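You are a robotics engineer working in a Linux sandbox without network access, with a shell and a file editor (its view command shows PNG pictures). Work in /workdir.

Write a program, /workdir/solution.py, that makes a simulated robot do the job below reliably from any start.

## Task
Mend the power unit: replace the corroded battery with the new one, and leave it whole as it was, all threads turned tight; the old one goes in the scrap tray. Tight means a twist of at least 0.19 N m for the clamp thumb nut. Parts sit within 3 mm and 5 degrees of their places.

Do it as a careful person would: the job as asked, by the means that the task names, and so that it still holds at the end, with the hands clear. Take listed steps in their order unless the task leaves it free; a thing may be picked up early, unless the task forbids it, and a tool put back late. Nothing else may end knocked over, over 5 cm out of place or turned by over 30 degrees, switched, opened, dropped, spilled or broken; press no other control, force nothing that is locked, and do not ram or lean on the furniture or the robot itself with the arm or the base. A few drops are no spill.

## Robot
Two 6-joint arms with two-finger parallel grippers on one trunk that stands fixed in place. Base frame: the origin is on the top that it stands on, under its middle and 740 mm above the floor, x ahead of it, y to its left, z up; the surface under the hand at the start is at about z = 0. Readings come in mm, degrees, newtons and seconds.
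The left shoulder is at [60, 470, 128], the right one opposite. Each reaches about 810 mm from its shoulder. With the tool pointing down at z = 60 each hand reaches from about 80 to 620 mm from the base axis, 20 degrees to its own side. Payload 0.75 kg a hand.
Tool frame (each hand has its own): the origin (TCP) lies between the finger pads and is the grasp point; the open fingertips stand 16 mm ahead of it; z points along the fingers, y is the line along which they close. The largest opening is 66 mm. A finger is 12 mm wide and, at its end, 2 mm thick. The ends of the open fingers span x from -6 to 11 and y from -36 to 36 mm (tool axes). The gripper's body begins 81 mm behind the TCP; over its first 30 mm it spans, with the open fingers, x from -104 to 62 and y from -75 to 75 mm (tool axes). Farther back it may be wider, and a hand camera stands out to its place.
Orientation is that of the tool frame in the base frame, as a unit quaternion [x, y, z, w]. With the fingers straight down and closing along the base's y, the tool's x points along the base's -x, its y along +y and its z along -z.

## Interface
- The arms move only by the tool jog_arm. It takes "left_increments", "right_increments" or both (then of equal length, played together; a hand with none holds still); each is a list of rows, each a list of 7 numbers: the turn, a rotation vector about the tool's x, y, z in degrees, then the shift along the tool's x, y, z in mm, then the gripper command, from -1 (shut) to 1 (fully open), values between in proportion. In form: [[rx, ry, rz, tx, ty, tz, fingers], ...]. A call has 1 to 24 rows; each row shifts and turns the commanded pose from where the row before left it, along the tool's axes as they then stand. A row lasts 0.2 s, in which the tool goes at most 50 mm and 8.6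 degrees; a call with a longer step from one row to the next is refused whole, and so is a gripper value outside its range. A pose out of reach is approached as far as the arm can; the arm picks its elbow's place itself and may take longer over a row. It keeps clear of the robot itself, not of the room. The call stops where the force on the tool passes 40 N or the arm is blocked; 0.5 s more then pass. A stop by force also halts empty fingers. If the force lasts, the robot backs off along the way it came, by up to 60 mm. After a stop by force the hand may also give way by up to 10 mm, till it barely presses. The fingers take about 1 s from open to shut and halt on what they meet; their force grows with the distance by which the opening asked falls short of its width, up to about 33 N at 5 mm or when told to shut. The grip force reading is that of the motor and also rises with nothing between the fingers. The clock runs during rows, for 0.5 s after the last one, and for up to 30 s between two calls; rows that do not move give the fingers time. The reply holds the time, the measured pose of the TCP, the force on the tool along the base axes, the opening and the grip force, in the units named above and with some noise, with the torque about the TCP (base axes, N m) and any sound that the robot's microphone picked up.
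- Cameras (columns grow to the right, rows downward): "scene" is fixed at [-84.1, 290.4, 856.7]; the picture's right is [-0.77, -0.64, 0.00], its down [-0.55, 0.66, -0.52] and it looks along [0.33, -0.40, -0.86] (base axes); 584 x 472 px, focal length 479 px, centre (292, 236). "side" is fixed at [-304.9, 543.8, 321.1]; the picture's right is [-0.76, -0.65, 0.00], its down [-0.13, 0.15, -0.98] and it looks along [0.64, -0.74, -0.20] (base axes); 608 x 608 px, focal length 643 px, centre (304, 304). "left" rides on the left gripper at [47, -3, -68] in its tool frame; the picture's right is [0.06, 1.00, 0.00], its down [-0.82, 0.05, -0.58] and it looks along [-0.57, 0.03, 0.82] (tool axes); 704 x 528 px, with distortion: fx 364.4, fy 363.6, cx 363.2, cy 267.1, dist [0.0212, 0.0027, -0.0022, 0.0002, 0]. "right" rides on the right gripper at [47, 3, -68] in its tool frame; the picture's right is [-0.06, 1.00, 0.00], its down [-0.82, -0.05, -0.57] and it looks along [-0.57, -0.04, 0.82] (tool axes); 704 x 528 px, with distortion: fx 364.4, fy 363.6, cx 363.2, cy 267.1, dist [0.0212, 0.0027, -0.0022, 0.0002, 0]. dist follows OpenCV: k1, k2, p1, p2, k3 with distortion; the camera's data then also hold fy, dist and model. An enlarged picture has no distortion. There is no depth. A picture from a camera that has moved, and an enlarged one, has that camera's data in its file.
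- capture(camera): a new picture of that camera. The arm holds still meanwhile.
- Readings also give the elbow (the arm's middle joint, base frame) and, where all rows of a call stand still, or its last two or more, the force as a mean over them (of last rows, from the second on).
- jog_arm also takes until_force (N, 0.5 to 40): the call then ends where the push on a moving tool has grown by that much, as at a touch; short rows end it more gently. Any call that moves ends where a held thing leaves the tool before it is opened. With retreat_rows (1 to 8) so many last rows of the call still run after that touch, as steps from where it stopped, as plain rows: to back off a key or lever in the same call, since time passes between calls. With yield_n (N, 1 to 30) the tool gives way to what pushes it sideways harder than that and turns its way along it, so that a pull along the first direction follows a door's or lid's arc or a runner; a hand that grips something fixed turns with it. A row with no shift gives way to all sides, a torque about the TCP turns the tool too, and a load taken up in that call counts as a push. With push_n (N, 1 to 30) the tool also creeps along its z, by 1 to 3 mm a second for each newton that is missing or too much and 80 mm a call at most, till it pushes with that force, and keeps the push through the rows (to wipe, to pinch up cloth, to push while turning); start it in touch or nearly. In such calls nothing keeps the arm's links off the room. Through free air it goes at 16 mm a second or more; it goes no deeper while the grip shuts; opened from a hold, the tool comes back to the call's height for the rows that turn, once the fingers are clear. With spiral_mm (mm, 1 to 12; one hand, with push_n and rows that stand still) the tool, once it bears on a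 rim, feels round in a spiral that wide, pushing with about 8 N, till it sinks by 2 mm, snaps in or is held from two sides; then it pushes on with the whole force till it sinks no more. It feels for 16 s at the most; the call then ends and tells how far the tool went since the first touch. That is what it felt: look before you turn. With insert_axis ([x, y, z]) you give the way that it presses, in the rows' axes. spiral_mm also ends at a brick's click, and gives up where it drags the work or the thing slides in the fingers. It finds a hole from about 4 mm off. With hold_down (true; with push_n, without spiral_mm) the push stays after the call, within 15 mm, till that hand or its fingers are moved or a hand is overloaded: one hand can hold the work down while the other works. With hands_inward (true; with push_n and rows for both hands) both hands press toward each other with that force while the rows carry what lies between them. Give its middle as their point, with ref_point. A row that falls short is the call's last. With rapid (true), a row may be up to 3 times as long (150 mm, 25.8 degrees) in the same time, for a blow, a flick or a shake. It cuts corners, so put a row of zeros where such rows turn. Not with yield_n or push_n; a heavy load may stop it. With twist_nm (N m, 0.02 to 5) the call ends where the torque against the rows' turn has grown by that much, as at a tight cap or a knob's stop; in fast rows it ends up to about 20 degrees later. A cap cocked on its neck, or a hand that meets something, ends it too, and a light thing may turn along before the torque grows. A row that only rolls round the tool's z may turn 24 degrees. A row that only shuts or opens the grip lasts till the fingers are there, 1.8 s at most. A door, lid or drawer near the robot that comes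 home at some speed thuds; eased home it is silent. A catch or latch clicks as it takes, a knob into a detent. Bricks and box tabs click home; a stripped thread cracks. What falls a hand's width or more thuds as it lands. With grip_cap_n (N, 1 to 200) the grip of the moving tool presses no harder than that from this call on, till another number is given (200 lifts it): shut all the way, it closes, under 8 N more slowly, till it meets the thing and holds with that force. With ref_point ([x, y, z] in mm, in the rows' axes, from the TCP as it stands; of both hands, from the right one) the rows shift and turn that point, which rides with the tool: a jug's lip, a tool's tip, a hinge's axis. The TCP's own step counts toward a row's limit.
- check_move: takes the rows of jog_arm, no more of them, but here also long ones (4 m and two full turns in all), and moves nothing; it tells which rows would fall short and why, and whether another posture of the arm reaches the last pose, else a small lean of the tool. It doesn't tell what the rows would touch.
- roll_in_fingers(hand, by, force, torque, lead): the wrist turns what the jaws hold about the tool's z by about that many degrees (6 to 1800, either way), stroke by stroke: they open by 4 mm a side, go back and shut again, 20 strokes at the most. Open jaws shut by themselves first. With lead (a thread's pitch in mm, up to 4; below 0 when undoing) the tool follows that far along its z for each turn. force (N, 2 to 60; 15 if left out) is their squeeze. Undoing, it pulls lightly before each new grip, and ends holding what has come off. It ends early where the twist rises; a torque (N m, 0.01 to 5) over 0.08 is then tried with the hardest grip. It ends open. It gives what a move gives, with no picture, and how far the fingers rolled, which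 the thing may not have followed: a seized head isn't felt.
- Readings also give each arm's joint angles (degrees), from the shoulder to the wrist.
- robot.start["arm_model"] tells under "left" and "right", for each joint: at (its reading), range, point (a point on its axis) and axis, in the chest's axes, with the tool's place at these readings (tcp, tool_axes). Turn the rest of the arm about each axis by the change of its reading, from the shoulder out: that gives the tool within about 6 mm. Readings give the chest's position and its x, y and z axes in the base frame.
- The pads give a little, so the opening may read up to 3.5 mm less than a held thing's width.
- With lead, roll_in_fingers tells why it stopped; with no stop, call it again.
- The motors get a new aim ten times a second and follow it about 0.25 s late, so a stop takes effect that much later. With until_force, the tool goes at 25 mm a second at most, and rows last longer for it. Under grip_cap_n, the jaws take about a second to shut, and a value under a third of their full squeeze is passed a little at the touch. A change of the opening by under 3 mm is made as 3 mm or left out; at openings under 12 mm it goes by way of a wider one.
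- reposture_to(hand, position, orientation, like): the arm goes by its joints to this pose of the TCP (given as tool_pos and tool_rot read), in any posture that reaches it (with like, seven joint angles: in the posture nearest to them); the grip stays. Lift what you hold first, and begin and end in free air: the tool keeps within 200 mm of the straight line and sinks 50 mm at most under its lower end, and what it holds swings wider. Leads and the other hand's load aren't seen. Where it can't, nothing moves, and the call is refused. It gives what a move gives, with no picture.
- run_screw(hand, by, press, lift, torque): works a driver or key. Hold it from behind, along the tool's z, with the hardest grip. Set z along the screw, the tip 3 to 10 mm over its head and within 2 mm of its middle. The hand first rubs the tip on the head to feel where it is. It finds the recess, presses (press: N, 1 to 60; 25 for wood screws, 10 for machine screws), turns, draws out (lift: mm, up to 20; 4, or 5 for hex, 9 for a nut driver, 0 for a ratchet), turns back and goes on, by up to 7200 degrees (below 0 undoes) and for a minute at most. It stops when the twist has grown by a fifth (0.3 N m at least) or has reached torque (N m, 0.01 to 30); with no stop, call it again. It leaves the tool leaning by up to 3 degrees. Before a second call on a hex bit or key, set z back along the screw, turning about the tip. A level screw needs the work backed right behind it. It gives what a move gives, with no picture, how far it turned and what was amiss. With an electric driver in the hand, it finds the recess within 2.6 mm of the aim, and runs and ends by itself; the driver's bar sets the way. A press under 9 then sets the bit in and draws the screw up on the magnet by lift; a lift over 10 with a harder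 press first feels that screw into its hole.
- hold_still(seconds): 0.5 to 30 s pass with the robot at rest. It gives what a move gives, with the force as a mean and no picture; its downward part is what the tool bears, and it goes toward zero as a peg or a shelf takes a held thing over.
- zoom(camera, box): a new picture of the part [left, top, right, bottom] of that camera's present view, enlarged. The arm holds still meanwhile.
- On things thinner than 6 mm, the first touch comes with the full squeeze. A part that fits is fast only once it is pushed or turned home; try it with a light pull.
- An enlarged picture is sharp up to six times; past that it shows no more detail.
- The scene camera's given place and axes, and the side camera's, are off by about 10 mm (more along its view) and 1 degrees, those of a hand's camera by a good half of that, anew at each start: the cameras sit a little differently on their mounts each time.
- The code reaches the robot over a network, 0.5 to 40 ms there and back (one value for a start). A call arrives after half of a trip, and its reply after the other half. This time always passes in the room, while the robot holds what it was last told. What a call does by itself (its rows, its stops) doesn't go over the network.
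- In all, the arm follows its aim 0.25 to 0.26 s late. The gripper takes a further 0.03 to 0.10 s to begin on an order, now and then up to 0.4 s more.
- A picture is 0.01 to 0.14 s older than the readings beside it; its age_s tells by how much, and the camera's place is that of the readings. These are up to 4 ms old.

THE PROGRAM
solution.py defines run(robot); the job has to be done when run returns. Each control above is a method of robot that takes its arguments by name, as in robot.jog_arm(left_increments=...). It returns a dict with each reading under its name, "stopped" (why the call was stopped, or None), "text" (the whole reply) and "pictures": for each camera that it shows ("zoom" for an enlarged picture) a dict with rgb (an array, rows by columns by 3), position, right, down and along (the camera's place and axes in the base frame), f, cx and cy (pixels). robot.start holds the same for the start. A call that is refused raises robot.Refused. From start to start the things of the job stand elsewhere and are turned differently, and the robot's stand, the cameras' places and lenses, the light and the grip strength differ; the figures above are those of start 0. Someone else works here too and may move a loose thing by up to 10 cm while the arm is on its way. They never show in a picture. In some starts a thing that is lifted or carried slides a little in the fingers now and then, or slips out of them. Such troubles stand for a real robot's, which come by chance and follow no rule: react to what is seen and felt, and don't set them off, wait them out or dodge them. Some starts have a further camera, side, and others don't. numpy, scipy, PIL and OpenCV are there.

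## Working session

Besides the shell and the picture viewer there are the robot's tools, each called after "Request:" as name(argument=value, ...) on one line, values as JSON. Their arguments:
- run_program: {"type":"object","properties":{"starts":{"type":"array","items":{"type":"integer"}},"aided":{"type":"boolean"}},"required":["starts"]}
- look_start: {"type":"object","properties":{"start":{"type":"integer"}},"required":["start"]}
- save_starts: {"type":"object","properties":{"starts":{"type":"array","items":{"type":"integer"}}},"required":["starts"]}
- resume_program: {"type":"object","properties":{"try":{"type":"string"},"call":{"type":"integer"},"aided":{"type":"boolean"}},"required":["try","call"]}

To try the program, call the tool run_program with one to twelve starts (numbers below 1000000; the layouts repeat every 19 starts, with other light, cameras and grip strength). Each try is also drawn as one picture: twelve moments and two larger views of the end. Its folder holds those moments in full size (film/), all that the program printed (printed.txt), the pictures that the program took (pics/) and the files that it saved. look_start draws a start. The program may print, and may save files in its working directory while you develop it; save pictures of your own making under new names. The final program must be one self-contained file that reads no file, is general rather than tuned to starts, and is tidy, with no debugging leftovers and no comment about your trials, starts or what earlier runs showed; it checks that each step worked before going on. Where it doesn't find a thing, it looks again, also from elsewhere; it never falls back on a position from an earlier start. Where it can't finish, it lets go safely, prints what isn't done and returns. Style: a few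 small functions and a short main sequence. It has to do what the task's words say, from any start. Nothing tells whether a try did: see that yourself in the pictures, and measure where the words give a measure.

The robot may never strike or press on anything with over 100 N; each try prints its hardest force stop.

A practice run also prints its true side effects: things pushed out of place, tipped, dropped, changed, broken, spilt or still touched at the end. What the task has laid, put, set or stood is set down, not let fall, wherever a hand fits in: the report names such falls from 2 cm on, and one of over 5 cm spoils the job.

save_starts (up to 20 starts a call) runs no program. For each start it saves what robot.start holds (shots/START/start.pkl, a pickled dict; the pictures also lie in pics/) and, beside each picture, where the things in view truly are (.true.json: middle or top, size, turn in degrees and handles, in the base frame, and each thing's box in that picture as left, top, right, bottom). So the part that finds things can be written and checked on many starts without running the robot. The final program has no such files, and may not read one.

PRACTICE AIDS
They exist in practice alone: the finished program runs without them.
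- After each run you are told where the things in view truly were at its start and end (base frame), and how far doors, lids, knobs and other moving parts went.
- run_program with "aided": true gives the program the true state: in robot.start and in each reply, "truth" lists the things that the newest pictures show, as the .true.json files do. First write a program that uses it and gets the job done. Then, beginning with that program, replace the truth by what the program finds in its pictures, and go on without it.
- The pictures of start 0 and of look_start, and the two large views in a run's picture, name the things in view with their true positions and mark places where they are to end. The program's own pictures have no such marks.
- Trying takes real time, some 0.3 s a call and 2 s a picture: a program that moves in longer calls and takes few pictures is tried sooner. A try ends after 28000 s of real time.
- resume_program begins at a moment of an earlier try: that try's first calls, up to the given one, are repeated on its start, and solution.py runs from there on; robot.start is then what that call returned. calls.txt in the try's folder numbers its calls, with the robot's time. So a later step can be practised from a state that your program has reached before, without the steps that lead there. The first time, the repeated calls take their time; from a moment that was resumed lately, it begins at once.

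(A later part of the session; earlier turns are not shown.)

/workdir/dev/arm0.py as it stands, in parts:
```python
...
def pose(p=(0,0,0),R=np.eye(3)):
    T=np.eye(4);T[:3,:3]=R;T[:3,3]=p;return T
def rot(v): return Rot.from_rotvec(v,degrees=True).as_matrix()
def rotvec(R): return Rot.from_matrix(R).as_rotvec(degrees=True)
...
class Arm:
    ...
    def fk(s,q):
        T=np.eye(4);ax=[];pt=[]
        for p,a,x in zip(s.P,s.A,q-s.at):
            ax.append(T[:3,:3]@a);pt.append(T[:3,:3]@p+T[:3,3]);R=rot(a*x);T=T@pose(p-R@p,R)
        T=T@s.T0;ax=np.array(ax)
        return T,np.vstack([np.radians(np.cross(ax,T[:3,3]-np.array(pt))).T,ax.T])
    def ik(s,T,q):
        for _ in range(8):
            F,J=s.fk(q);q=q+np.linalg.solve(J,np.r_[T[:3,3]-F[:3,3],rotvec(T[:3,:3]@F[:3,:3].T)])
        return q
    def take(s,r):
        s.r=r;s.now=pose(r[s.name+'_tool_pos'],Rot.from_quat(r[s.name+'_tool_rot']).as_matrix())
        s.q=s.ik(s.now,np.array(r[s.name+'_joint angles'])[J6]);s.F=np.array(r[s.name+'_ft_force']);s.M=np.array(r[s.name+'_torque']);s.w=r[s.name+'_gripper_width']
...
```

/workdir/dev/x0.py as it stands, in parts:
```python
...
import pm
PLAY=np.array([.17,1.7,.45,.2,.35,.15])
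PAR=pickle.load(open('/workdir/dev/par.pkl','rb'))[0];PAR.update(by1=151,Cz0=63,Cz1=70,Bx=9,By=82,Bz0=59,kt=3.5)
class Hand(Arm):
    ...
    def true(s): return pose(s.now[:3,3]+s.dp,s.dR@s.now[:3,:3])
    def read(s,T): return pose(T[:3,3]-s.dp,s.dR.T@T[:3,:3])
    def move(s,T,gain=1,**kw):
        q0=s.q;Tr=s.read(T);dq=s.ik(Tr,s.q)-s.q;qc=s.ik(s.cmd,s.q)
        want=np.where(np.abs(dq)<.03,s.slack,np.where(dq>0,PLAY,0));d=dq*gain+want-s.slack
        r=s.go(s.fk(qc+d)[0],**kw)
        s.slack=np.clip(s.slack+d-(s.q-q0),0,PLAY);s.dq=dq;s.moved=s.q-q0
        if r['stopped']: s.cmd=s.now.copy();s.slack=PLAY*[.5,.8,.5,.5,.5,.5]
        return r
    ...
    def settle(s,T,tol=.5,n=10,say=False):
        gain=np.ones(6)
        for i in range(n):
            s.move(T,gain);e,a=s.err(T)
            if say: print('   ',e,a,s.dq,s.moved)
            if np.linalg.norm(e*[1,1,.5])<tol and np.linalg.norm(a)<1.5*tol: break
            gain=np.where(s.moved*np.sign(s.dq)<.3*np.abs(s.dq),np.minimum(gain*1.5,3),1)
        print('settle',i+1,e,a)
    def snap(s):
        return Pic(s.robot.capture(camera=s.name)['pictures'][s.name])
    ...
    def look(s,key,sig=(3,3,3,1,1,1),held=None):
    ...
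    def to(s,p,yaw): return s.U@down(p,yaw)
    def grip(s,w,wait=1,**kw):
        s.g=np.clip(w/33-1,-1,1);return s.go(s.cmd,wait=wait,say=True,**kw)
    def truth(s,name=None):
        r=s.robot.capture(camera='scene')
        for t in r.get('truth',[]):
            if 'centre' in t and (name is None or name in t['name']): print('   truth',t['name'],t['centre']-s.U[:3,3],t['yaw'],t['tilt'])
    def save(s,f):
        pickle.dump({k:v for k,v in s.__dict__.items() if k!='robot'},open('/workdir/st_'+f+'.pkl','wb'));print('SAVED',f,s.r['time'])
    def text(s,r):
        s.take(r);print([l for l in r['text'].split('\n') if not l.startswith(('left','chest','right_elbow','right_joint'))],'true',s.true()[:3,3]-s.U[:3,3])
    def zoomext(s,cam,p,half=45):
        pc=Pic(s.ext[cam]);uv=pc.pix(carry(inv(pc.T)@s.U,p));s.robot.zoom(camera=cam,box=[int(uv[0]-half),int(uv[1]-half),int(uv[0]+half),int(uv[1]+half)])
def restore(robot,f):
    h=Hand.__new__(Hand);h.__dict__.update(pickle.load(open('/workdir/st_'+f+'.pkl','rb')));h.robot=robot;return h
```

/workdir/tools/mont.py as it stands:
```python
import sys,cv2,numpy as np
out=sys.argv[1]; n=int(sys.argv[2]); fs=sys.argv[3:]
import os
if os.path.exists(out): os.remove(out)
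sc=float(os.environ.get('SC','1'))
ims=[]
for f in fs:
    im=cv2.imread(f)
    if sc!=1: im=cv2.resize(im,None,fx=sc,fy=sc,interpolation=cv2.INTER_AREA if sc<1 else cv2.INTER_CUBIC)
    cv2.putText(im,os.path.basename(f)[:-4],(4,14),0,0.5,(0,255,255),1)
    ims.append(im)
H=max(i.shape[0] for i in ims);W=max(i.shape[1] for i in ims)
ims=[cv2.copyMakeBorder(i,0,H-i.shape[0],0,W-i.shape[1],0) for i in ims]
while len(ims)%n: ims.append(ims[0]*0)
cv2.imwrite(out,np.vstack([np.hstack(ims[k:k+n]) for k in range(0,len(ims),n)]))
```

View /tmp/a.png

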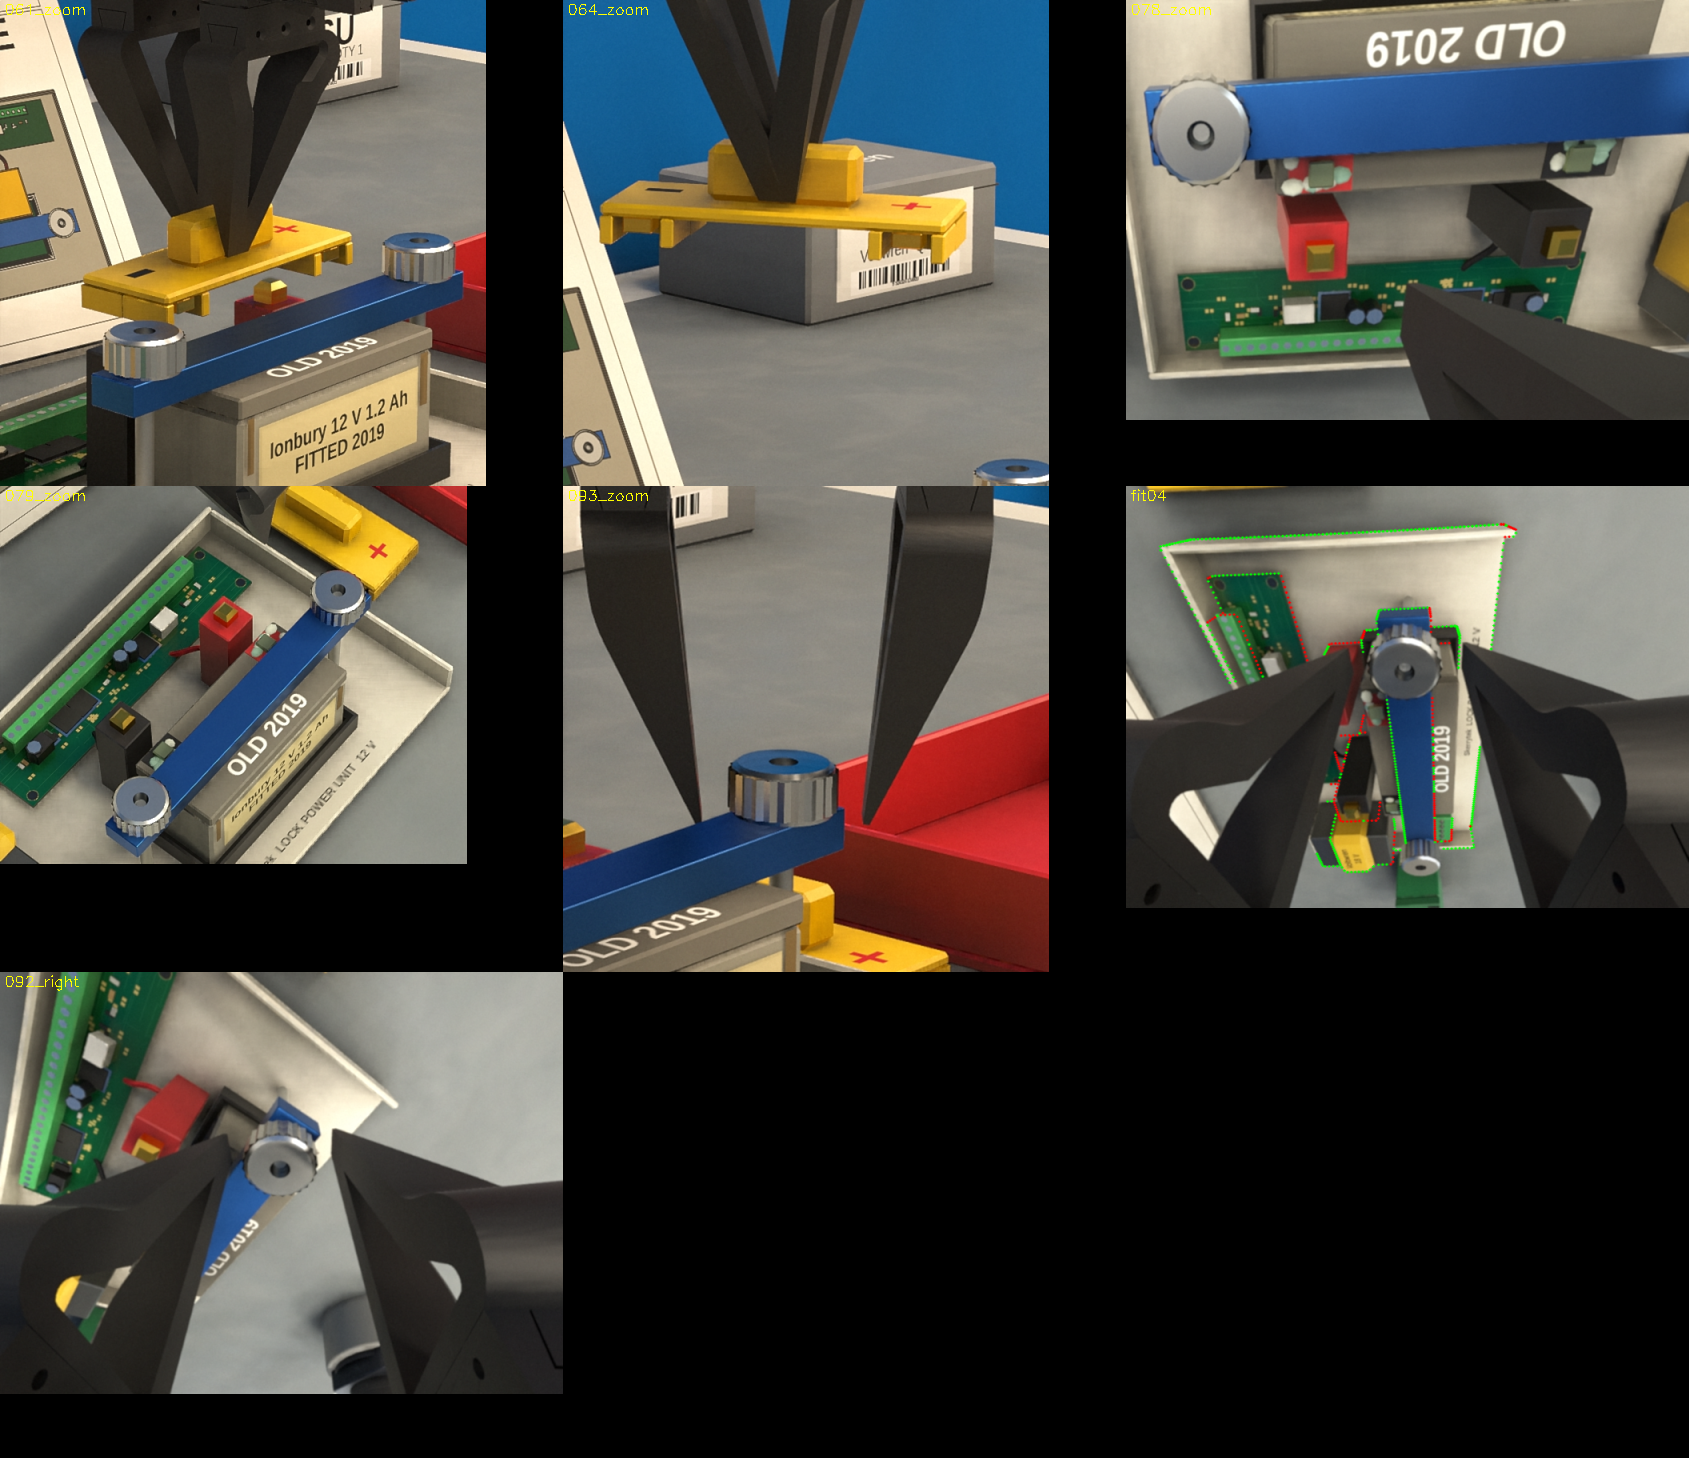

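```bash
cd /workdir; cat > solution.py <<'E'
import sys,pickle; sys.path.insert(0,'/workdir/dev')
from x0 import *
def run(robot):
    a=restore(robot,'n0');a.n=0
    a.settle(a.to([0,-68,90],90),tol=.7);a.look('UBON')
    for k in range(5):
        r=robot.roll_in_fingers(hand='right',by=-720,lead=-1,force=25);a.text(r);a.truth('nut');a.zoomext('side',[0,-68,85],40)
        if 'stopped' in r['text']: break
    a.snap()
E
```

```text
(no output)
```

Request:
resume_program(try="008_start0", call=78, aided=true)

```text
start 0: the program ran to its end; ended at 394 s after 19 calls; force stops 0; side effects: none; picture: runs/009_start0/film.png
truly, at the start (base frame, mm): new battery middle [218.0, 176.0, 28.0], turned 94.0 degrees; battery clamp bar middle [213.0, -80.0, 64.0], turned -90.0 degrees; clamp thumb nut middle [213.0, -12.0, 75.0], turned -90.0 degrees; clamp thumb nut middle [213.0, -148.0, 75.0], turned -90.0 degrees; battery connector middle [242.0, -80.0, 72.0], turned -90.0 degrees; corroded battery middle [213.0, -80.0, 35.0], turned -90.0 degrees; scrap tray top [251.0, -340.0, 4.0], turned -90.0 degrees; lock power unit middle [241.0, -50.0, 39.0], turned -90.0 degrees; leaflet middle [501.0, -3.0, 133.0], turned -98.0 degrees; scrap tray middle [251.0, -340.0, 15.0], turned -90.0 degrees
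truly, at the end (base frame, mm): new battery middle [218.0, 176.0, 28.0], turned 94.0 degrees; battery clamp bar middle [213.0, -81.0, 64.0], turned -90.0 degrees; clamp thumb nut middle [213.0, -13.0, 75.0], turned -90.0 degrees; clamp thumb nut middle [212.0, -149.0, 81.0], turned -149.0 degrees; battery connector middle [272.0, -218.0, 13.0], turned -180.0 degrees; corroded battery middle [213.0, -81.0, 35.0], turned -90.0 degrees; scrap tray top [251.0, -340.0, 4.0], turned -90.0 degrees; lock power unit middle [241.0, -51.0, 39.0], turned -90.0 degrees; scrap tray middle [251.0, -340.0, 15.0], turned -90.0 degrees; leaflet middle [501.0, -3.0, 133.0], turned -98.0 degrees; terminal block middle [586.0, 530.0, 8.0], turned -83.0 degrees
settle 2 [-0.11  0.38 -0.61] [-0.29 -0.21  0.06]
look UBON 0.68 at [ -0.1  -67.08  88.74] jump [ 0.    0.54 -0.65] [-0.22  0.08  0.11] dp [-1.1   8.72 -1.46] [ 0.22 -5.22  5.47]
['time: 139.8', 'right_tool_pos: [214.3, -160.5, 89.8]', 'right_tool_rot: [0.955, 0.292, -0.038, -0.017]', 'right_ft_force: [0.5, 2.7, 0.2]', 'right_mean force: [1.15, 2.05, 0.7]', 'right_torque: [-0.08, 0.03, 0.05]', 'right_gripper_width: 55.9', 'right_grasp_force: 0.0', 'fingers rolled: -671.0', 'strokes: 6'] true [  0.2  -71.78  88.34]
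   truth clamp thumb nut [ 0. 68. 75.] -90.0 0
   truth clamp thumb nut [  0. -68.  77.] -139.0 0
['time: 204.2', 'right_tool_pos: [215.5, -159.3, 90.5]', 'right_tool_rot: [0.961, 0.274, -0.038, -0.02]', 'right_ft_force: [-1.0, -0.6, 0.2]', 'right_mean force: [-0.23, -0.26, 0.03]', 'right_torque: [-0.01, -0.01, 0.01]', 'right_gripper_width: 35.9', 'right_grasp_force: 0.1', 'fingers rolled: -720.0', 'strokes: 5'] true [  1.4  -70.58  89.04]
   truth clamp thumb nut [ 0. 68. 75.] -90.0 0
   truth clamp thumb nut [  0. -68.  79.] -142.0 0
['time: 267.6', 'right_tool_pos: [213.8, -160.8, 90.5]', 'right_tool_rot: [0.964, 0.26, -0.044, -0.018]', 'right_ft_force: [-0.2, 0.9, 1.0]', 'right_mean force: [0.53, 1.17, 0.23]', 'right_torque: [-0.07, 0.01, 0.05]', 'right_gripper_width: 35.9', 'right_grasp_force: 0.1', 'fingers rolled: -720.0', 'strokes: 5'] true [ -0.3  -72.08  89.04]
   truth clamp thumb nut [ 0. 68. 75.] -90.0 0
   truth clamp thumb nut [  0. -68.  81.] -144.0 0
['time: 330.4', 'right_tool_pos: [213.7, -161.5, 96.9]', 'right_tool_rot: [0.967, 0.251, -0.05, -0.016]', 'right_ft_force: [-1.7, -1.2, -3.0]', 'right_mean force: [-0.85, -1.24, -1.88]', 'right_torque: [0.13, -0.06, 0.0]', 'right_gripper_width: 35.9', 'right_grasp_force: 0.1', 'fingers rolled: -720.0', 'strokes: 5'] true [ -0.4  -72.78  95.44]
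   truth clamp thumb nut [ 0. 67. 75.] -90.0 0
   truth clamp thumb nut [  0. -69.  81.] -144.0 0
['time: 393.7', 'right_tool_pos: [214.6, -161.2, 101.4]', 'right_tool_rot: [0.97, 0.238, -0.049, -0.018]', 'right_ft_force: [-1.3, -0.2, -1.6]', 'right_mean force: [-0.45, -0.27, -1.08]', 'right_torque: [0.09, -0.04, 0.0]', 'right_gripper_width: 35.9', 'right_grasp_force: 0.1', 'fingers rolled: -720.0', 'strokes: 5'] true [  0.5  -72.48  99.94]
   truth clamp thumb nut [ 0. 67. 75.] -90.0 0
   truth clamp thumb nut [ -1. -69.  81.] -149.0 0
```

```bash
cd /workdir; cat >> dev/x0.py <<'E'
def roll(a,by,w0=None,w1=None,step=23,dz=0,**kw):
    n=int(np.ceil(abs(by)/step));rows=[]
    if w0 is not None: a.g=float(np.clip(w0/33-1,-1,1));rows.append([0]*6+[a.g])
    rows+=[[0,0,float(by/n),0,0,dz/n,a.g]]*n
    if w1 is not None: a.g=float(np.clip(w1/33-1,-1,1));rows.append([0]*6+[a.g])
    q6=a.q[5];r=a.robot.jog_arm(**{a.name+'_increments':rows},**kw);a.take(r)
    a.cmd=a.cmd@pose([0,0,dz],rot([0,0,a.q[5]-q6 if r['stopped'] else by]))
    print('roll',r['time'],round(a.q[5]-q6),'true',a.true()[:3,3]-a.U[:3,3],'F',a.F,'M',a.M,'w',a.w,r['stopped'],[l for l in r['text'].split('\n') if l.startswith('heard')])
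    return r
E
cat > solution.py <<'E'
import sys,pickle; sys.path.insert(0,'/workdir/dev')
from x0 import *
def run(robot):
    a=restore(robot,'n0');a.n=0
    a.settle(a.to([0,-68,89.5],90),tol=.7)
    roll(a,150-a.q[5],36);a.look('UBON')
    for k in range(8):
        roll(a,-300,0);roll(a,300 if k<7 else -23-a.q[5],36);a.truth('nut')
    a.look('UBON');a.zoomext('side',[0,-68,85],40)
    a.settle(a.to([0,-68,93],90),tol=.7);a.grip(0);a.snap();a.zoomext('side',[0,-68,85],40);a.save('n1')
    for k in range(3): a.move(a.true()@pose([0,0,-4]),say=True);a.truth('nut')
    a.snap();a.zoomext('side',[0,-68,85],40);a.save('n2')
E
```

```text
(no output)
```

Request:
resume_program(try="008_start0", call=78, aided=true)

```text
start 0: the program ran to its end; ended at 155 s after 56 calls; force stops 0; side effects: none; picture: runs/010_start0/film.png
truly, at the start (base frame, mm): new battery middle [218.0, 176.0, 28.0], turned 94.0 degrees; battery clamp bar middle [213.0, -80.0, 64.0], turned -90.0 degrees; clamp thumb nut middle [213.0, -12.0, 75.0], turned -90.0 degrees; clamp thumb nut middle [213.0, -148.0, 75.0], turned -90.0 degrees; battery connector middle [242.0, -80.0, 72.0], turned -90.0 degrees; corroded battery middle [213.0, -80.0, 35.0], turned -90.0 degrees; scrap tray top [251.0, -340.0, 4.0], turned -90.0 degrees; lock power unit middle [241.0, -50.0, 39.0], turned -90.0 degrees; leaflet middle [501.0, -3.0, 133.0], turned -98.0 degrees; scrap tray middle [251.0, -340.0, 15.0], turned -90.0 degrees
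truly, at the end (base frame, mm): new battery middle [218.0, 176.0, 28.0], turned 94.0 degrees; battery clamp bar middle [167.0, -96.0, 64.0], turned -106.0 degrees; clamp thumb nut middle [185.0, -31.0, 75.0], turned -105.0 degrees; clamp thumb nut middle [149.0, -162.0, 75.0], turned -106.0 degrees; battery connector middle [261.0, -239.0, 13.0], turned -179.0 degrees; corroded battery middle [167.0, -97.0, 35.0], turned -105.0 degrees; scrap tray top [250.0, -343.0, 4.0], turned -89.0 degrees; scrap tray middle [250.0, -343.0, 15.0], turned -89.0 degrees; lock power unit middle [202.0, -75.0, 39.0], turned -105.0 degrees; terminal block middle [586.0, 530.0, 8.0], turned -83.0 degrees
  75.] -95.0 0
roll 93.7 -299 true [ -7.93 -60.5   94.51] F [-0.6 -1.5  0.4] M [ 0.11 -0.1  -0.03] w 0.0 None []
roll 97.6 299 true [ -6.53 -59.7   95.31] F [0.2 1.4 1.4] M [ 0.09 -0.07 -0.03] w 35.9 None []
   truth clamp thumb nut [-11.  54.  75.] -95.0 0
   truth clamp thumb nut [-23. -81.  75.] -95.0 0
roll 101.6 -299 true [ -7.43 -60.5   94.71] F [-0.5 -0.6 -0.3] M [0.06 0.02 0.  ] w 0.0 None []
roll 105.6 299 true [ -6.73 -59.8   95.61] F [ 0.8  0.5 -0.3] M [ 0.05 -0.05 -0.02] w 35.9 None []
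   truth clamp thumb nut [-11.  54.  75.] -95.0 0
   truth clamp thumb nut [-24. -81.  75.] -95.0 0
roll 109.5 -298 true [ -7.83 -60.7   94.91] F [-0.3  1.2  0.8] M [ 0.   -0.05  0.  ] w 0.0 None []
roll 113.6 299 true [ -6.23 -60.4   95.41] F [1.6 1.9 0.8] M [-0.09  0.02  0.07] w 35.9 None []
   truth clamp thumb nut [-12.  54.  75.] -96.0 0
   truth clamp thumb nut [-26. -81.  75.] -95.0 0
roll 117.6 -299 true [ -7.83 -60.1   94.81] F [-0.1  0.2  0.8] M [ 0.01  0.06 -0.02] w 0.0 None []
roll 121.5 299 true [ -6.73 -60.3   95.61] F [0.2 1.1 1.3] M [-0.11  0.07 -0.04] w 35.9 None []
   truth clamp thumb nut [-12.  55.  75.] -96.0 0
   truth clamp thumb nut [-26. -81.  75.] -96.0 0
roll 125.6 -299 true [ -7.73 -60.4   95.01] F [1.2 2.3 0.9] M [-0.11  0.    0.  ] w 0.0 None []
roll 127.8 100 true [ -4.63 -61.6   95.11] F [-0.5  0.6  0.6] M [-0.02 -0.07  0.02] w 35.9 None []
   truth clamp thumb nut [-12.  55.  75.] -96.0 0
   truth clamp thumb nut [-26. -81.  75.] -96.0 0
look UBON 0.14 at [  2.18 -63.23  96.04] jump [ 6.81 -1.62  0.93] [-0.98 -1.09  0.  ] dp [ 5.38  7.67 -0.56] [ 1.3  -5.86  5.97]
settle 10 [38.28 15.57  5.64] [ 63.75  42.85 130.41]
t 147.7 now [ 246.9 -143.    97.2] err [424.95 568.59 281.51] F [ -1.1 -12.1   7.3] M [-0.21  0.06  0.14] w 0.0 24.0 None []
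SAVED n1 147.7
t 151.8 now [ -24.8 -315.1  127.7] err [-147.81 -419.44 -156.65] F [1.3 1.3 0.1] M [-0.07  0.15  0.07] w 0.0 24.2 None []
   truth clamp thumb nut [-28.  49.  75.] -105.0 0
   truth clamp thumb nut [-64. -82.  75.] -106.0 0
t 153.7 now [  36.6 -321.3  143.5] err [-257.64  142.89  391.28] F [0.5 0.3 0.3] M [ 0.07 -0.15 -0.03] w 0.0 23.9 None []
   truth clamp thumb nut [-28.  49.  75.] -105.0 0
   truth clamp thumb nut [-64. -82.  75.] -106.0 0
t 154.4 now [  31.9 -325.5  147.8] err [-256.2   139.97  404.67] F [ 1.4  1.6 -3.4] M [ 0.04 -0.1   0.  ] w 0.0 23.9 None []
   truth clamp thumb nut [-28.  49.  75.] -105.0 0
   truth clamp thumb nut [-64. -82.  75.] -106.0 0
SAVED n2 154.4
```

```bash
cd /workdir; R=$(ls -d runs/* | tail -1); echo $R; head -14 $R/printed.txt; tail -2 $R/calls.txt; SC=0.7 python3 tools/mont.py /tmp/a.png 3 $R/pics/*zoom.png $(ls $R/pics/*right.png | tail -3)
```

```text
runs/010_start0
settle 3 [0.19 0.08 0.59] [-0.04 -0.12 -0.  ]
roll 68.7 175 true [  1.09 -66.62  92.19] F [1.9 2.9 0.2] M [-0.13  0.1   0.01] w 35.9 None []
look UBON 0.58 at [  0.77 -65.5   91.51] jump [-0.33  1.12 -0.68] [1.85 0.56 0.65] dp [-1.43  9.3  -1.49] [ 2.34 -4.83  5.91]
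roll 71.2 -73 true [ -9.43 -60.2   93.91] F [0.7 1.3 0.4] M [-0.11  0.07  0.03] w 0.0 stopped in row 5 (right hand): the held thing left the tool; the commanded pose is now the measured one []
roll 73.3 97 true [ -6.23 -56.3   95.21] F [ 6.  12.4 -2.8] M [ 0.06 -0.07  0.35] w 36.3 None []
   truth clamp thumb nut [ 0. 67. 75.] -90.0 0
   truth clamp thumb nut [  1. -69.  75.] -90.0 0
roll 77.4 -298 true [ -9.73 -59.1   94.31] F [-1.4  3.   1.9] M [-0.09  0.09  0.01] w 0.0 None []
roll 81.5 299 true [ -6.93 -59.6   95.01] F [ 0.8  0.2 -1.5] M [ 0.16 -0.07 -0.01] w 35.9 None []
   truth clamp thumb nut [-10.  54.  75.] -94.0 0
   truth clamp thumb nut [-20. -82.  75.] -94.0 0
roll 85.6 -299 true [ -8.13 -60.2   94.21] F [1.2 1.4 0.2] M [-0.05  0.01  0.  ] w 0.0 None []
roll 89.7 299 true [ -6.63 -60.1   94.81] F [0.8 1.4 0.3] M [ 0.   -0.03  0.01] w 35.9 None []
   truth clamp thumb nut [-10.  54.  75.] -95.0 0
133 154.5 s capture
134 154.5 s zoom
```

View /tmp/a.png

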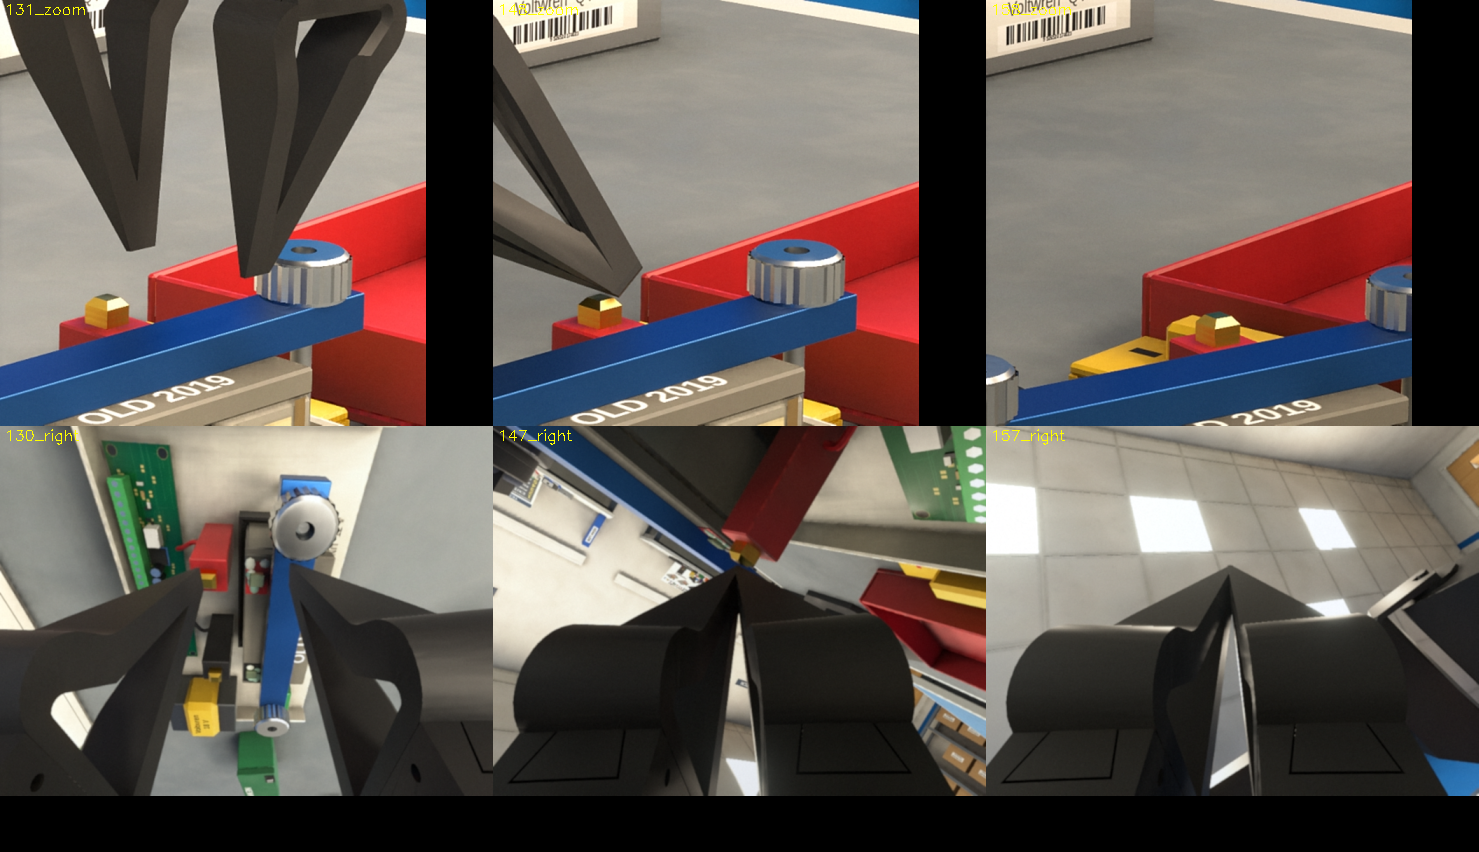

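```bash
cd /workdir; cat runs/009_start0/calls.txt | tail -19 | tr '\n' ';'; ls -l --time-style=full-iso runs/009_start0/pics | awk '{print $7,$9}' | grep zoom.png
python3 - <<'E'
import re
s=open('/workdir/dev/x0.py').read()
s=s.replace('''        q0=s.q;Tr=s.read(T);dq=s.ik(Tr,s.q)-s.q;qc=s.ik(s.cmd,s.q)
''','''        q0=s.q;Tr=s.read(T);qt=s.q
        rv=rotvec(s.now[:3,:3].T@Tr[:3,:3])
        for u in (.25,.5,.75,1): qt=s.ik(pose(s.now[:3,3]+u*(Tr[:3,3]-s.now[:3,3]),s.now[:3,:3]@rot(u*rv)),qt)
        dq=qt-s.q;qc=s.q+LO+s.slack;s.cmd=s.fk(qc)[0]
''').replace("PLAY=np.array([.17,1.7,.45,.2,.35,.15])","PLAY=np.array([.17,1.7,.45,.2,.35,.15]);LO=np.array([-.1,-1.5,-.25,.2,-.2,-.1])")
s=s.replace("if r['stopped']: s.cmd=s.now.copy();","if r['stopped']: ")
open('/workdir/dev/x0.py','w').write(s)
E
cat > solution.py <<'E'
import sys,pickle; sys.path.insert(0,'/workdir/dev')
from x0 import *
def putdown(a,p,yaw,name,w):
    a.move(a.to([p[0],p[1],130],yaw));a.move(a.to([p[0],p[1],p[2]+14],yaw));a.truth(name)
    r=robot_.jog_arm(right_increments=[[0,0,0,0,0,2,-1]]*15,until_force=6);a.take(r);print(r['stopped'],a.true()[:3,3]-a.U[:3,3]);a.slack=PLAY*[.5,.9,.5,.5,.5,.5]
    a.grip(w);a.truth(name);a.move(a.to([p[0],p[1],70],yaw));a.snap();a.move(a.to([p[0],p[1],130],yaw))
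def run(robot):
    global robot_;robot_=robot
    a=restore(robot,'n0');a.n=0;a.take(robot.start);a.slack=PLAY*.3;a.g=36/33-1
    a.move(a.to([0,-68,125],90));a.look('UBO');a.settle(a.to([0,-68,93],90),tol=.7);a.look('UBO');a.grip(0);a.snap();a.zoomext('side',[0,-68,85],40)
    r=robot.jog_arm(right_increments=[[0,0,-15,0,0,0,-1]]*4);a.text(r)
    for k in range(3): a.move(a.true()@pose([0,0,-4]),say=True)
    a.truth('nut');a.zoomext('side',[0,-68,85],40);a.move(a.to([0,-68,125],90));a.snap();robot.zoom(camera='right',box=[243,80,483,260]);a.zoomext('side',[0,-68,85],40)
    putdown(a,[-80,-130,18],90,'nut',40)
    a.move(a.to([0,68,130],90));a.look('UBO',sig=(5,5,5,2,2,2));a.settle(a.to([0,68,100],90),tol=1);a.look('UBO');a.settle(a.to([0,68,89],90),tol=.7);a.look('UBO');a.save('m0')
    r=robot.roll_in_fingers(hand='right',by=-1800,lead=-1,force=25);a.text(r);a.truth('nut')
    r=robot.roll_in_fingers(hand='right',by=-450,lead=-1,force=25);a.text(r);a.truth('nut');a.snap();a.save('m1')
E
```

```text
79 64.8 s jog_arm;80 65.5 s jog_arm;81 65.6 s capture;82 139.8 s roll_in_fingers;83 139.8 s capture;84 139.8 s zoom;85 204.2 s roll_in_fingers;86 204.2 s capture;87 204.2 s zoom;88 267.6 s roll_in_fingers;89 267.6 s capture;90 267.6 s zoom;91 330.4 s roll_in_fingers;92 330.5 s capture;93 330.5 s zoom;94 393.7 s roll_in_fingers;95 393.7 s capture;96 393.7 s zoom;97 393.7 s capture;00:00:00.000000000 099_zoom.png
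00:00:00.000000000 103_zoom.png
00:00:00.000000000 107_zoom.png
00:00:00.000000000 111_zoom.png
00:00:00.000000000 115_zoom.png
```

```bash
cd /workdir; ls; ls dev runs; cat solution.py; cat dev/x0.py
```

```text
dev
pics
runs
shots
solution.py
st_c0.pkl
st_c1.pkl
st_n0.pkl
st_n1.pkl
st_n2.pkl
start0
tools
dev:
__pycache__
arm0.py
ba.py
model0.py
par.pkl
pm.py
vis0.py
x0.py

runs:
002_start0
003_start0
004_start0
004_start1
004_start2
004_start3
005_start0
006_start0
007_start0
008_start0
009_start0
010_start0
import sys,pickle; sys.path.insert(0,'/workdir/dev')
from x0 import *
def putdown(a,p,yaw,name,w):
    a.move(a.to([p[0],p[1],130],yaw));a.move(a.to([p[0],p[1],p[2]+14],yaw));a.truth(name)
    r=robot_.jog_arm(right_increments=[[0,0,0,0,0,2,-1]]*15,until_force=6);a.take(r);print(r['stopped'],a.true()[:3,3]-a.U[:3,3]);a.slack=PLAY*[.5,.9,.5,.5,.5,.5]
    a.grip(w);a.truth(name);a.move(a.to([p[0],p[1],70],yaw));a.snap();a.move(a.to([p[0],p[1],130],yaw))
def run(robot):
    global robot_;robot_=robot
    a=restore(robot,'n0');a.n=0;a.take(robot.start);a.slack=PLAY*.3;a.g=36/33-1
    a.move(a.to([0,-68,125],90));a.look('UBO');a.settle(a.to([0,-68,93],90),tol=.7);a.look('UBO');a.grip(0);a.snap();a.zoomext('side',[0,-68,85],40)
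    r=robot.jog_arm(right_increments=[[0,0,-15,0,0,0,-1]]*4);a.text(r)
    for k in range(3): a.move(a.true()@pose([0,0,-4]),say=True)
    a.truth('nut');a.zoomext('side',[0,-68,85],40);a.move(a.to([0,-68,125],90));a.snap();robot.zoom(camera='right',box=[243,80,483,260]);a.zoomext('side',[0,-68,85],40)
    putdown(a,[-80,-130,18],90,'nut',40)
    a.move(a.to([0,68,130],90));a.look('UBO',sig=(5,5,5,2,2,2));a.settle(a.to([0,68,100],90),tol=1);a.look('UBO');a.settle(a.to([0,68,89],90),tol=.7);a.look('UBO');a.save('m0')
    r=robot.roll_in_fingers(hand='right',by=-1800,lead=-1,force=25);a.text(r);a.truth('nut')
    r=robot.roll_in_fingers(hand='right',by=-450,lead=-1,force=25);a.text(r);a.truth('nut');a.snap();a.save('m1')
import pickle,os
from arm0 import *
from vis0 import *
import pm
PLAY=np.array([.17,1.7,.45,.2,.35,.15]);LO=np.array([-.1,-1.5,-.25,.2,-.2,-.1])
PAR=pickle.load(open('/workdir/dev/par.pkl','rb'))[0];PAR.update(by1=151,Cz0=63,Cz1=70,Bx=9,By=82,Bz0=59,kt=3.5)
class Hand(Arm):
    def init(s):
        s.slack=PLAY/2;s.dp=np.zeros(3);s.dR=np.eye(3);s.mount=None;s.n=0
    def true(s): return pose(s.now[:3,3]+s.dp,s.dR@s.now[:3,:3])
    def read(s,T): return pose(T[:3,3]-s.dp,s.dR.T@T[:3,:3])
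    def move(s,T,gain=1,**kw):
        q0=s.q;Tr=s.read(T);qt=s.q
        rv=rotvec(s.now[:3,:3].T@Tr[:3,:3])
        for u in (.25,.5,.75,1): qt=s.ik(pose(s.now[:3,3]+u*(Tr[:3,3]-s.now[:3,3]),s.now[:3,:3]@rot(u*rv)),qt)
        dq=qt-s.q;qc=s.q+LO+s.slack;s.cmd=s.fk(qc)[0]
        want=np.where(np.abs(dq)<.03,s.slack,np.where(dq>0,PLAY,0));d=dq*gain+want-s.slack
        r=s.go(s.fk(qc+d)[0],**kw)
        s.slack=np.clip(s.slack+d-(s.q-q0),0,PLAY);s.dq=dq;s.moved=s.q-q0
        if r['stopped']: s.slack=PLAY*[.5,.8,.5,.5,.5,.5]
        return r
    def err(s,T):
        X=s.true();return X[:3,3]-T[:3,3],rotvec(X[:3,:3]@T[:3,:3].T)
    def settle(s,T,tol=.5,n=10,say=False):
        gain=np.ones(6)
        for i in range(n):
            s.move(T,gain);e,a=s.err(T)
            if say: print('   ',e,a,s.dq,s.moved)
            if np.linalg.norm(e*[1,1,.5])<tol and np.linalg.norm(a)<1.5*tol: break
            gain=np.where(s.moved*np.sign(s.dq)<.3*np.abs(s.dq),np.minimum(gain*1.5,3),1)
        print('settle',i+1,e,a)
    def snap(s):
        return Pic(s.robot.capture(camera=s.name)['pictures'][s.name])
    def calibrate(s,p):
        T=inv(p.T)@s.now;c=inv(T)[:3,3];sig=(6,4,7,.4,.4,.4);F=pm.fingers(s.w)
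        T=search(p,F,T,sig=sig,c=c);s.mount,q,info=fit(p,F,T,sig=sig,c=c,Rs=(5,3,3));print('mount',q,inv(s.mount)[:3,3])
    def look(s,key,sig=(3,3,3,1,1,1),held=None):
        p=s.snap();S=pm.make(PAR,key);T=s.mount@inv(s.true())@s.U;c=np.array([0,0,60.]);o=[(pm.fingers(s.w),s.mount)]
        if held: o.append(held)
        T=search(p,S,T,o,sig=sig,c=c);T,q,info=fit(p,S,T,o,sig=sig,c=c,Rs=(5,4,3,2))
        X=s.U@inv(T)@s.mount;old=s.true()
        s.dp=X[:3,3]-s.now[:3,3];s.dR=X[:3,:3]@s.now[:3,:3].T
        print('look',key,round(q,2),'at',X[:3,3]-s.U[:3,3],'jump',X[:3,3]-old[:3,3],rotvec(X[:3,:3]@old[:3,:3].T),'dp',s.dp,rotvec(s.dR))
        s.n+=1;cv2.imwrite(f'fit{s.n:02d}.png',draw(p,info,1));p.Tu=T
        pickle.dump(dict(rgb=p.rgb,T=T,key=key,w=s.w,q=s.q,mount=s.mount,now=s.now,X=X,K=(p.f,p.c,p.dist)),open(f'look{s.n:02d}.pkl','wb'))
        return p
    def to(s,p,yaw): return s.U@down(p,yaw)
    def grip(s,w,wait=1,**kw):
        s.g=np.clip(w/33-1,-1,1);return s.go(s.cmd,wait=wait,say=True,**kw)
    def truth(s,name=None):
        r=s.robot.capture(camera='scene')
        for t in r.get('truth',[]):
            if 'centre' in t and (name is None or name in t['name']): print('   truth',t['name'],t['centre']-s.U[:3,3],t['yaw'],t['tilt'])
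    def save(s,f):
        pickle.dump({k:v for k,v in s.__dict__.items() if k!='robot'},open('/workdir/st_'+f+'.pkl','wb'));print('SAVED',f,s.r['time'])
    def text(s,r):
        s.take(r);print([l for l in r['text'].split('\n') if not l.startswith(('left','chest','right_elbow','right_joint'))],'true',s.true()[:3,3]-s.U[:3,3])
    def zoomext(s,cam,p,half=45):
        pc=Pic(s.ext[cam]);uv=pc.pix(carry(inv(pc.T)@s.U,p));s.robot.zoom(camera=cam,box=[int(uv[0]-half),int(uv[1]-half),int(uv[0]+half),int(uv[1]+half)])
def restore(robot,f):
    h=Hand.__new__(Hand);h.__dict__.update(pickle.load(open('/workdir/st_'+f+'.pkl','rb')));h.robot=robot;return h
def roll(a,by,w0=None,w1=None,step=23,dz=0,**kw):
    n=int(np.ceil(abs(by)/step));rows=[]
    if w0 is not None: a.g=float(np.clip(w0/33-1,-1,1));rows.append([0]*6+[a.g])
    rows+=[[0,0,float(by/n),0,0,dz/n,a.g]]*n
    if w1 is not None: a.g=float(np.clip(w1/33-1,-1,1));rows.append([0]*6+[a.g])
    q6=a.q[5];r=a.robot.jog_arm(**{a.name+'_increments':rows},**kw);a.take(r)
    a.cmd=a.cmd@pose([0,0,dz],rot([0,0,a.q[5]-q6 if r['stopped'] else by]))
    print('roll',r['time'],round(a.q[5]-q6),'true',a.true()[:3,3]-a.U[:3,3],'F',a.F,'M',a.M,'w',a.w,r['stopped'],[l for l in r['text'].split('\n') if l.startswith('heard')])
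    return r
```

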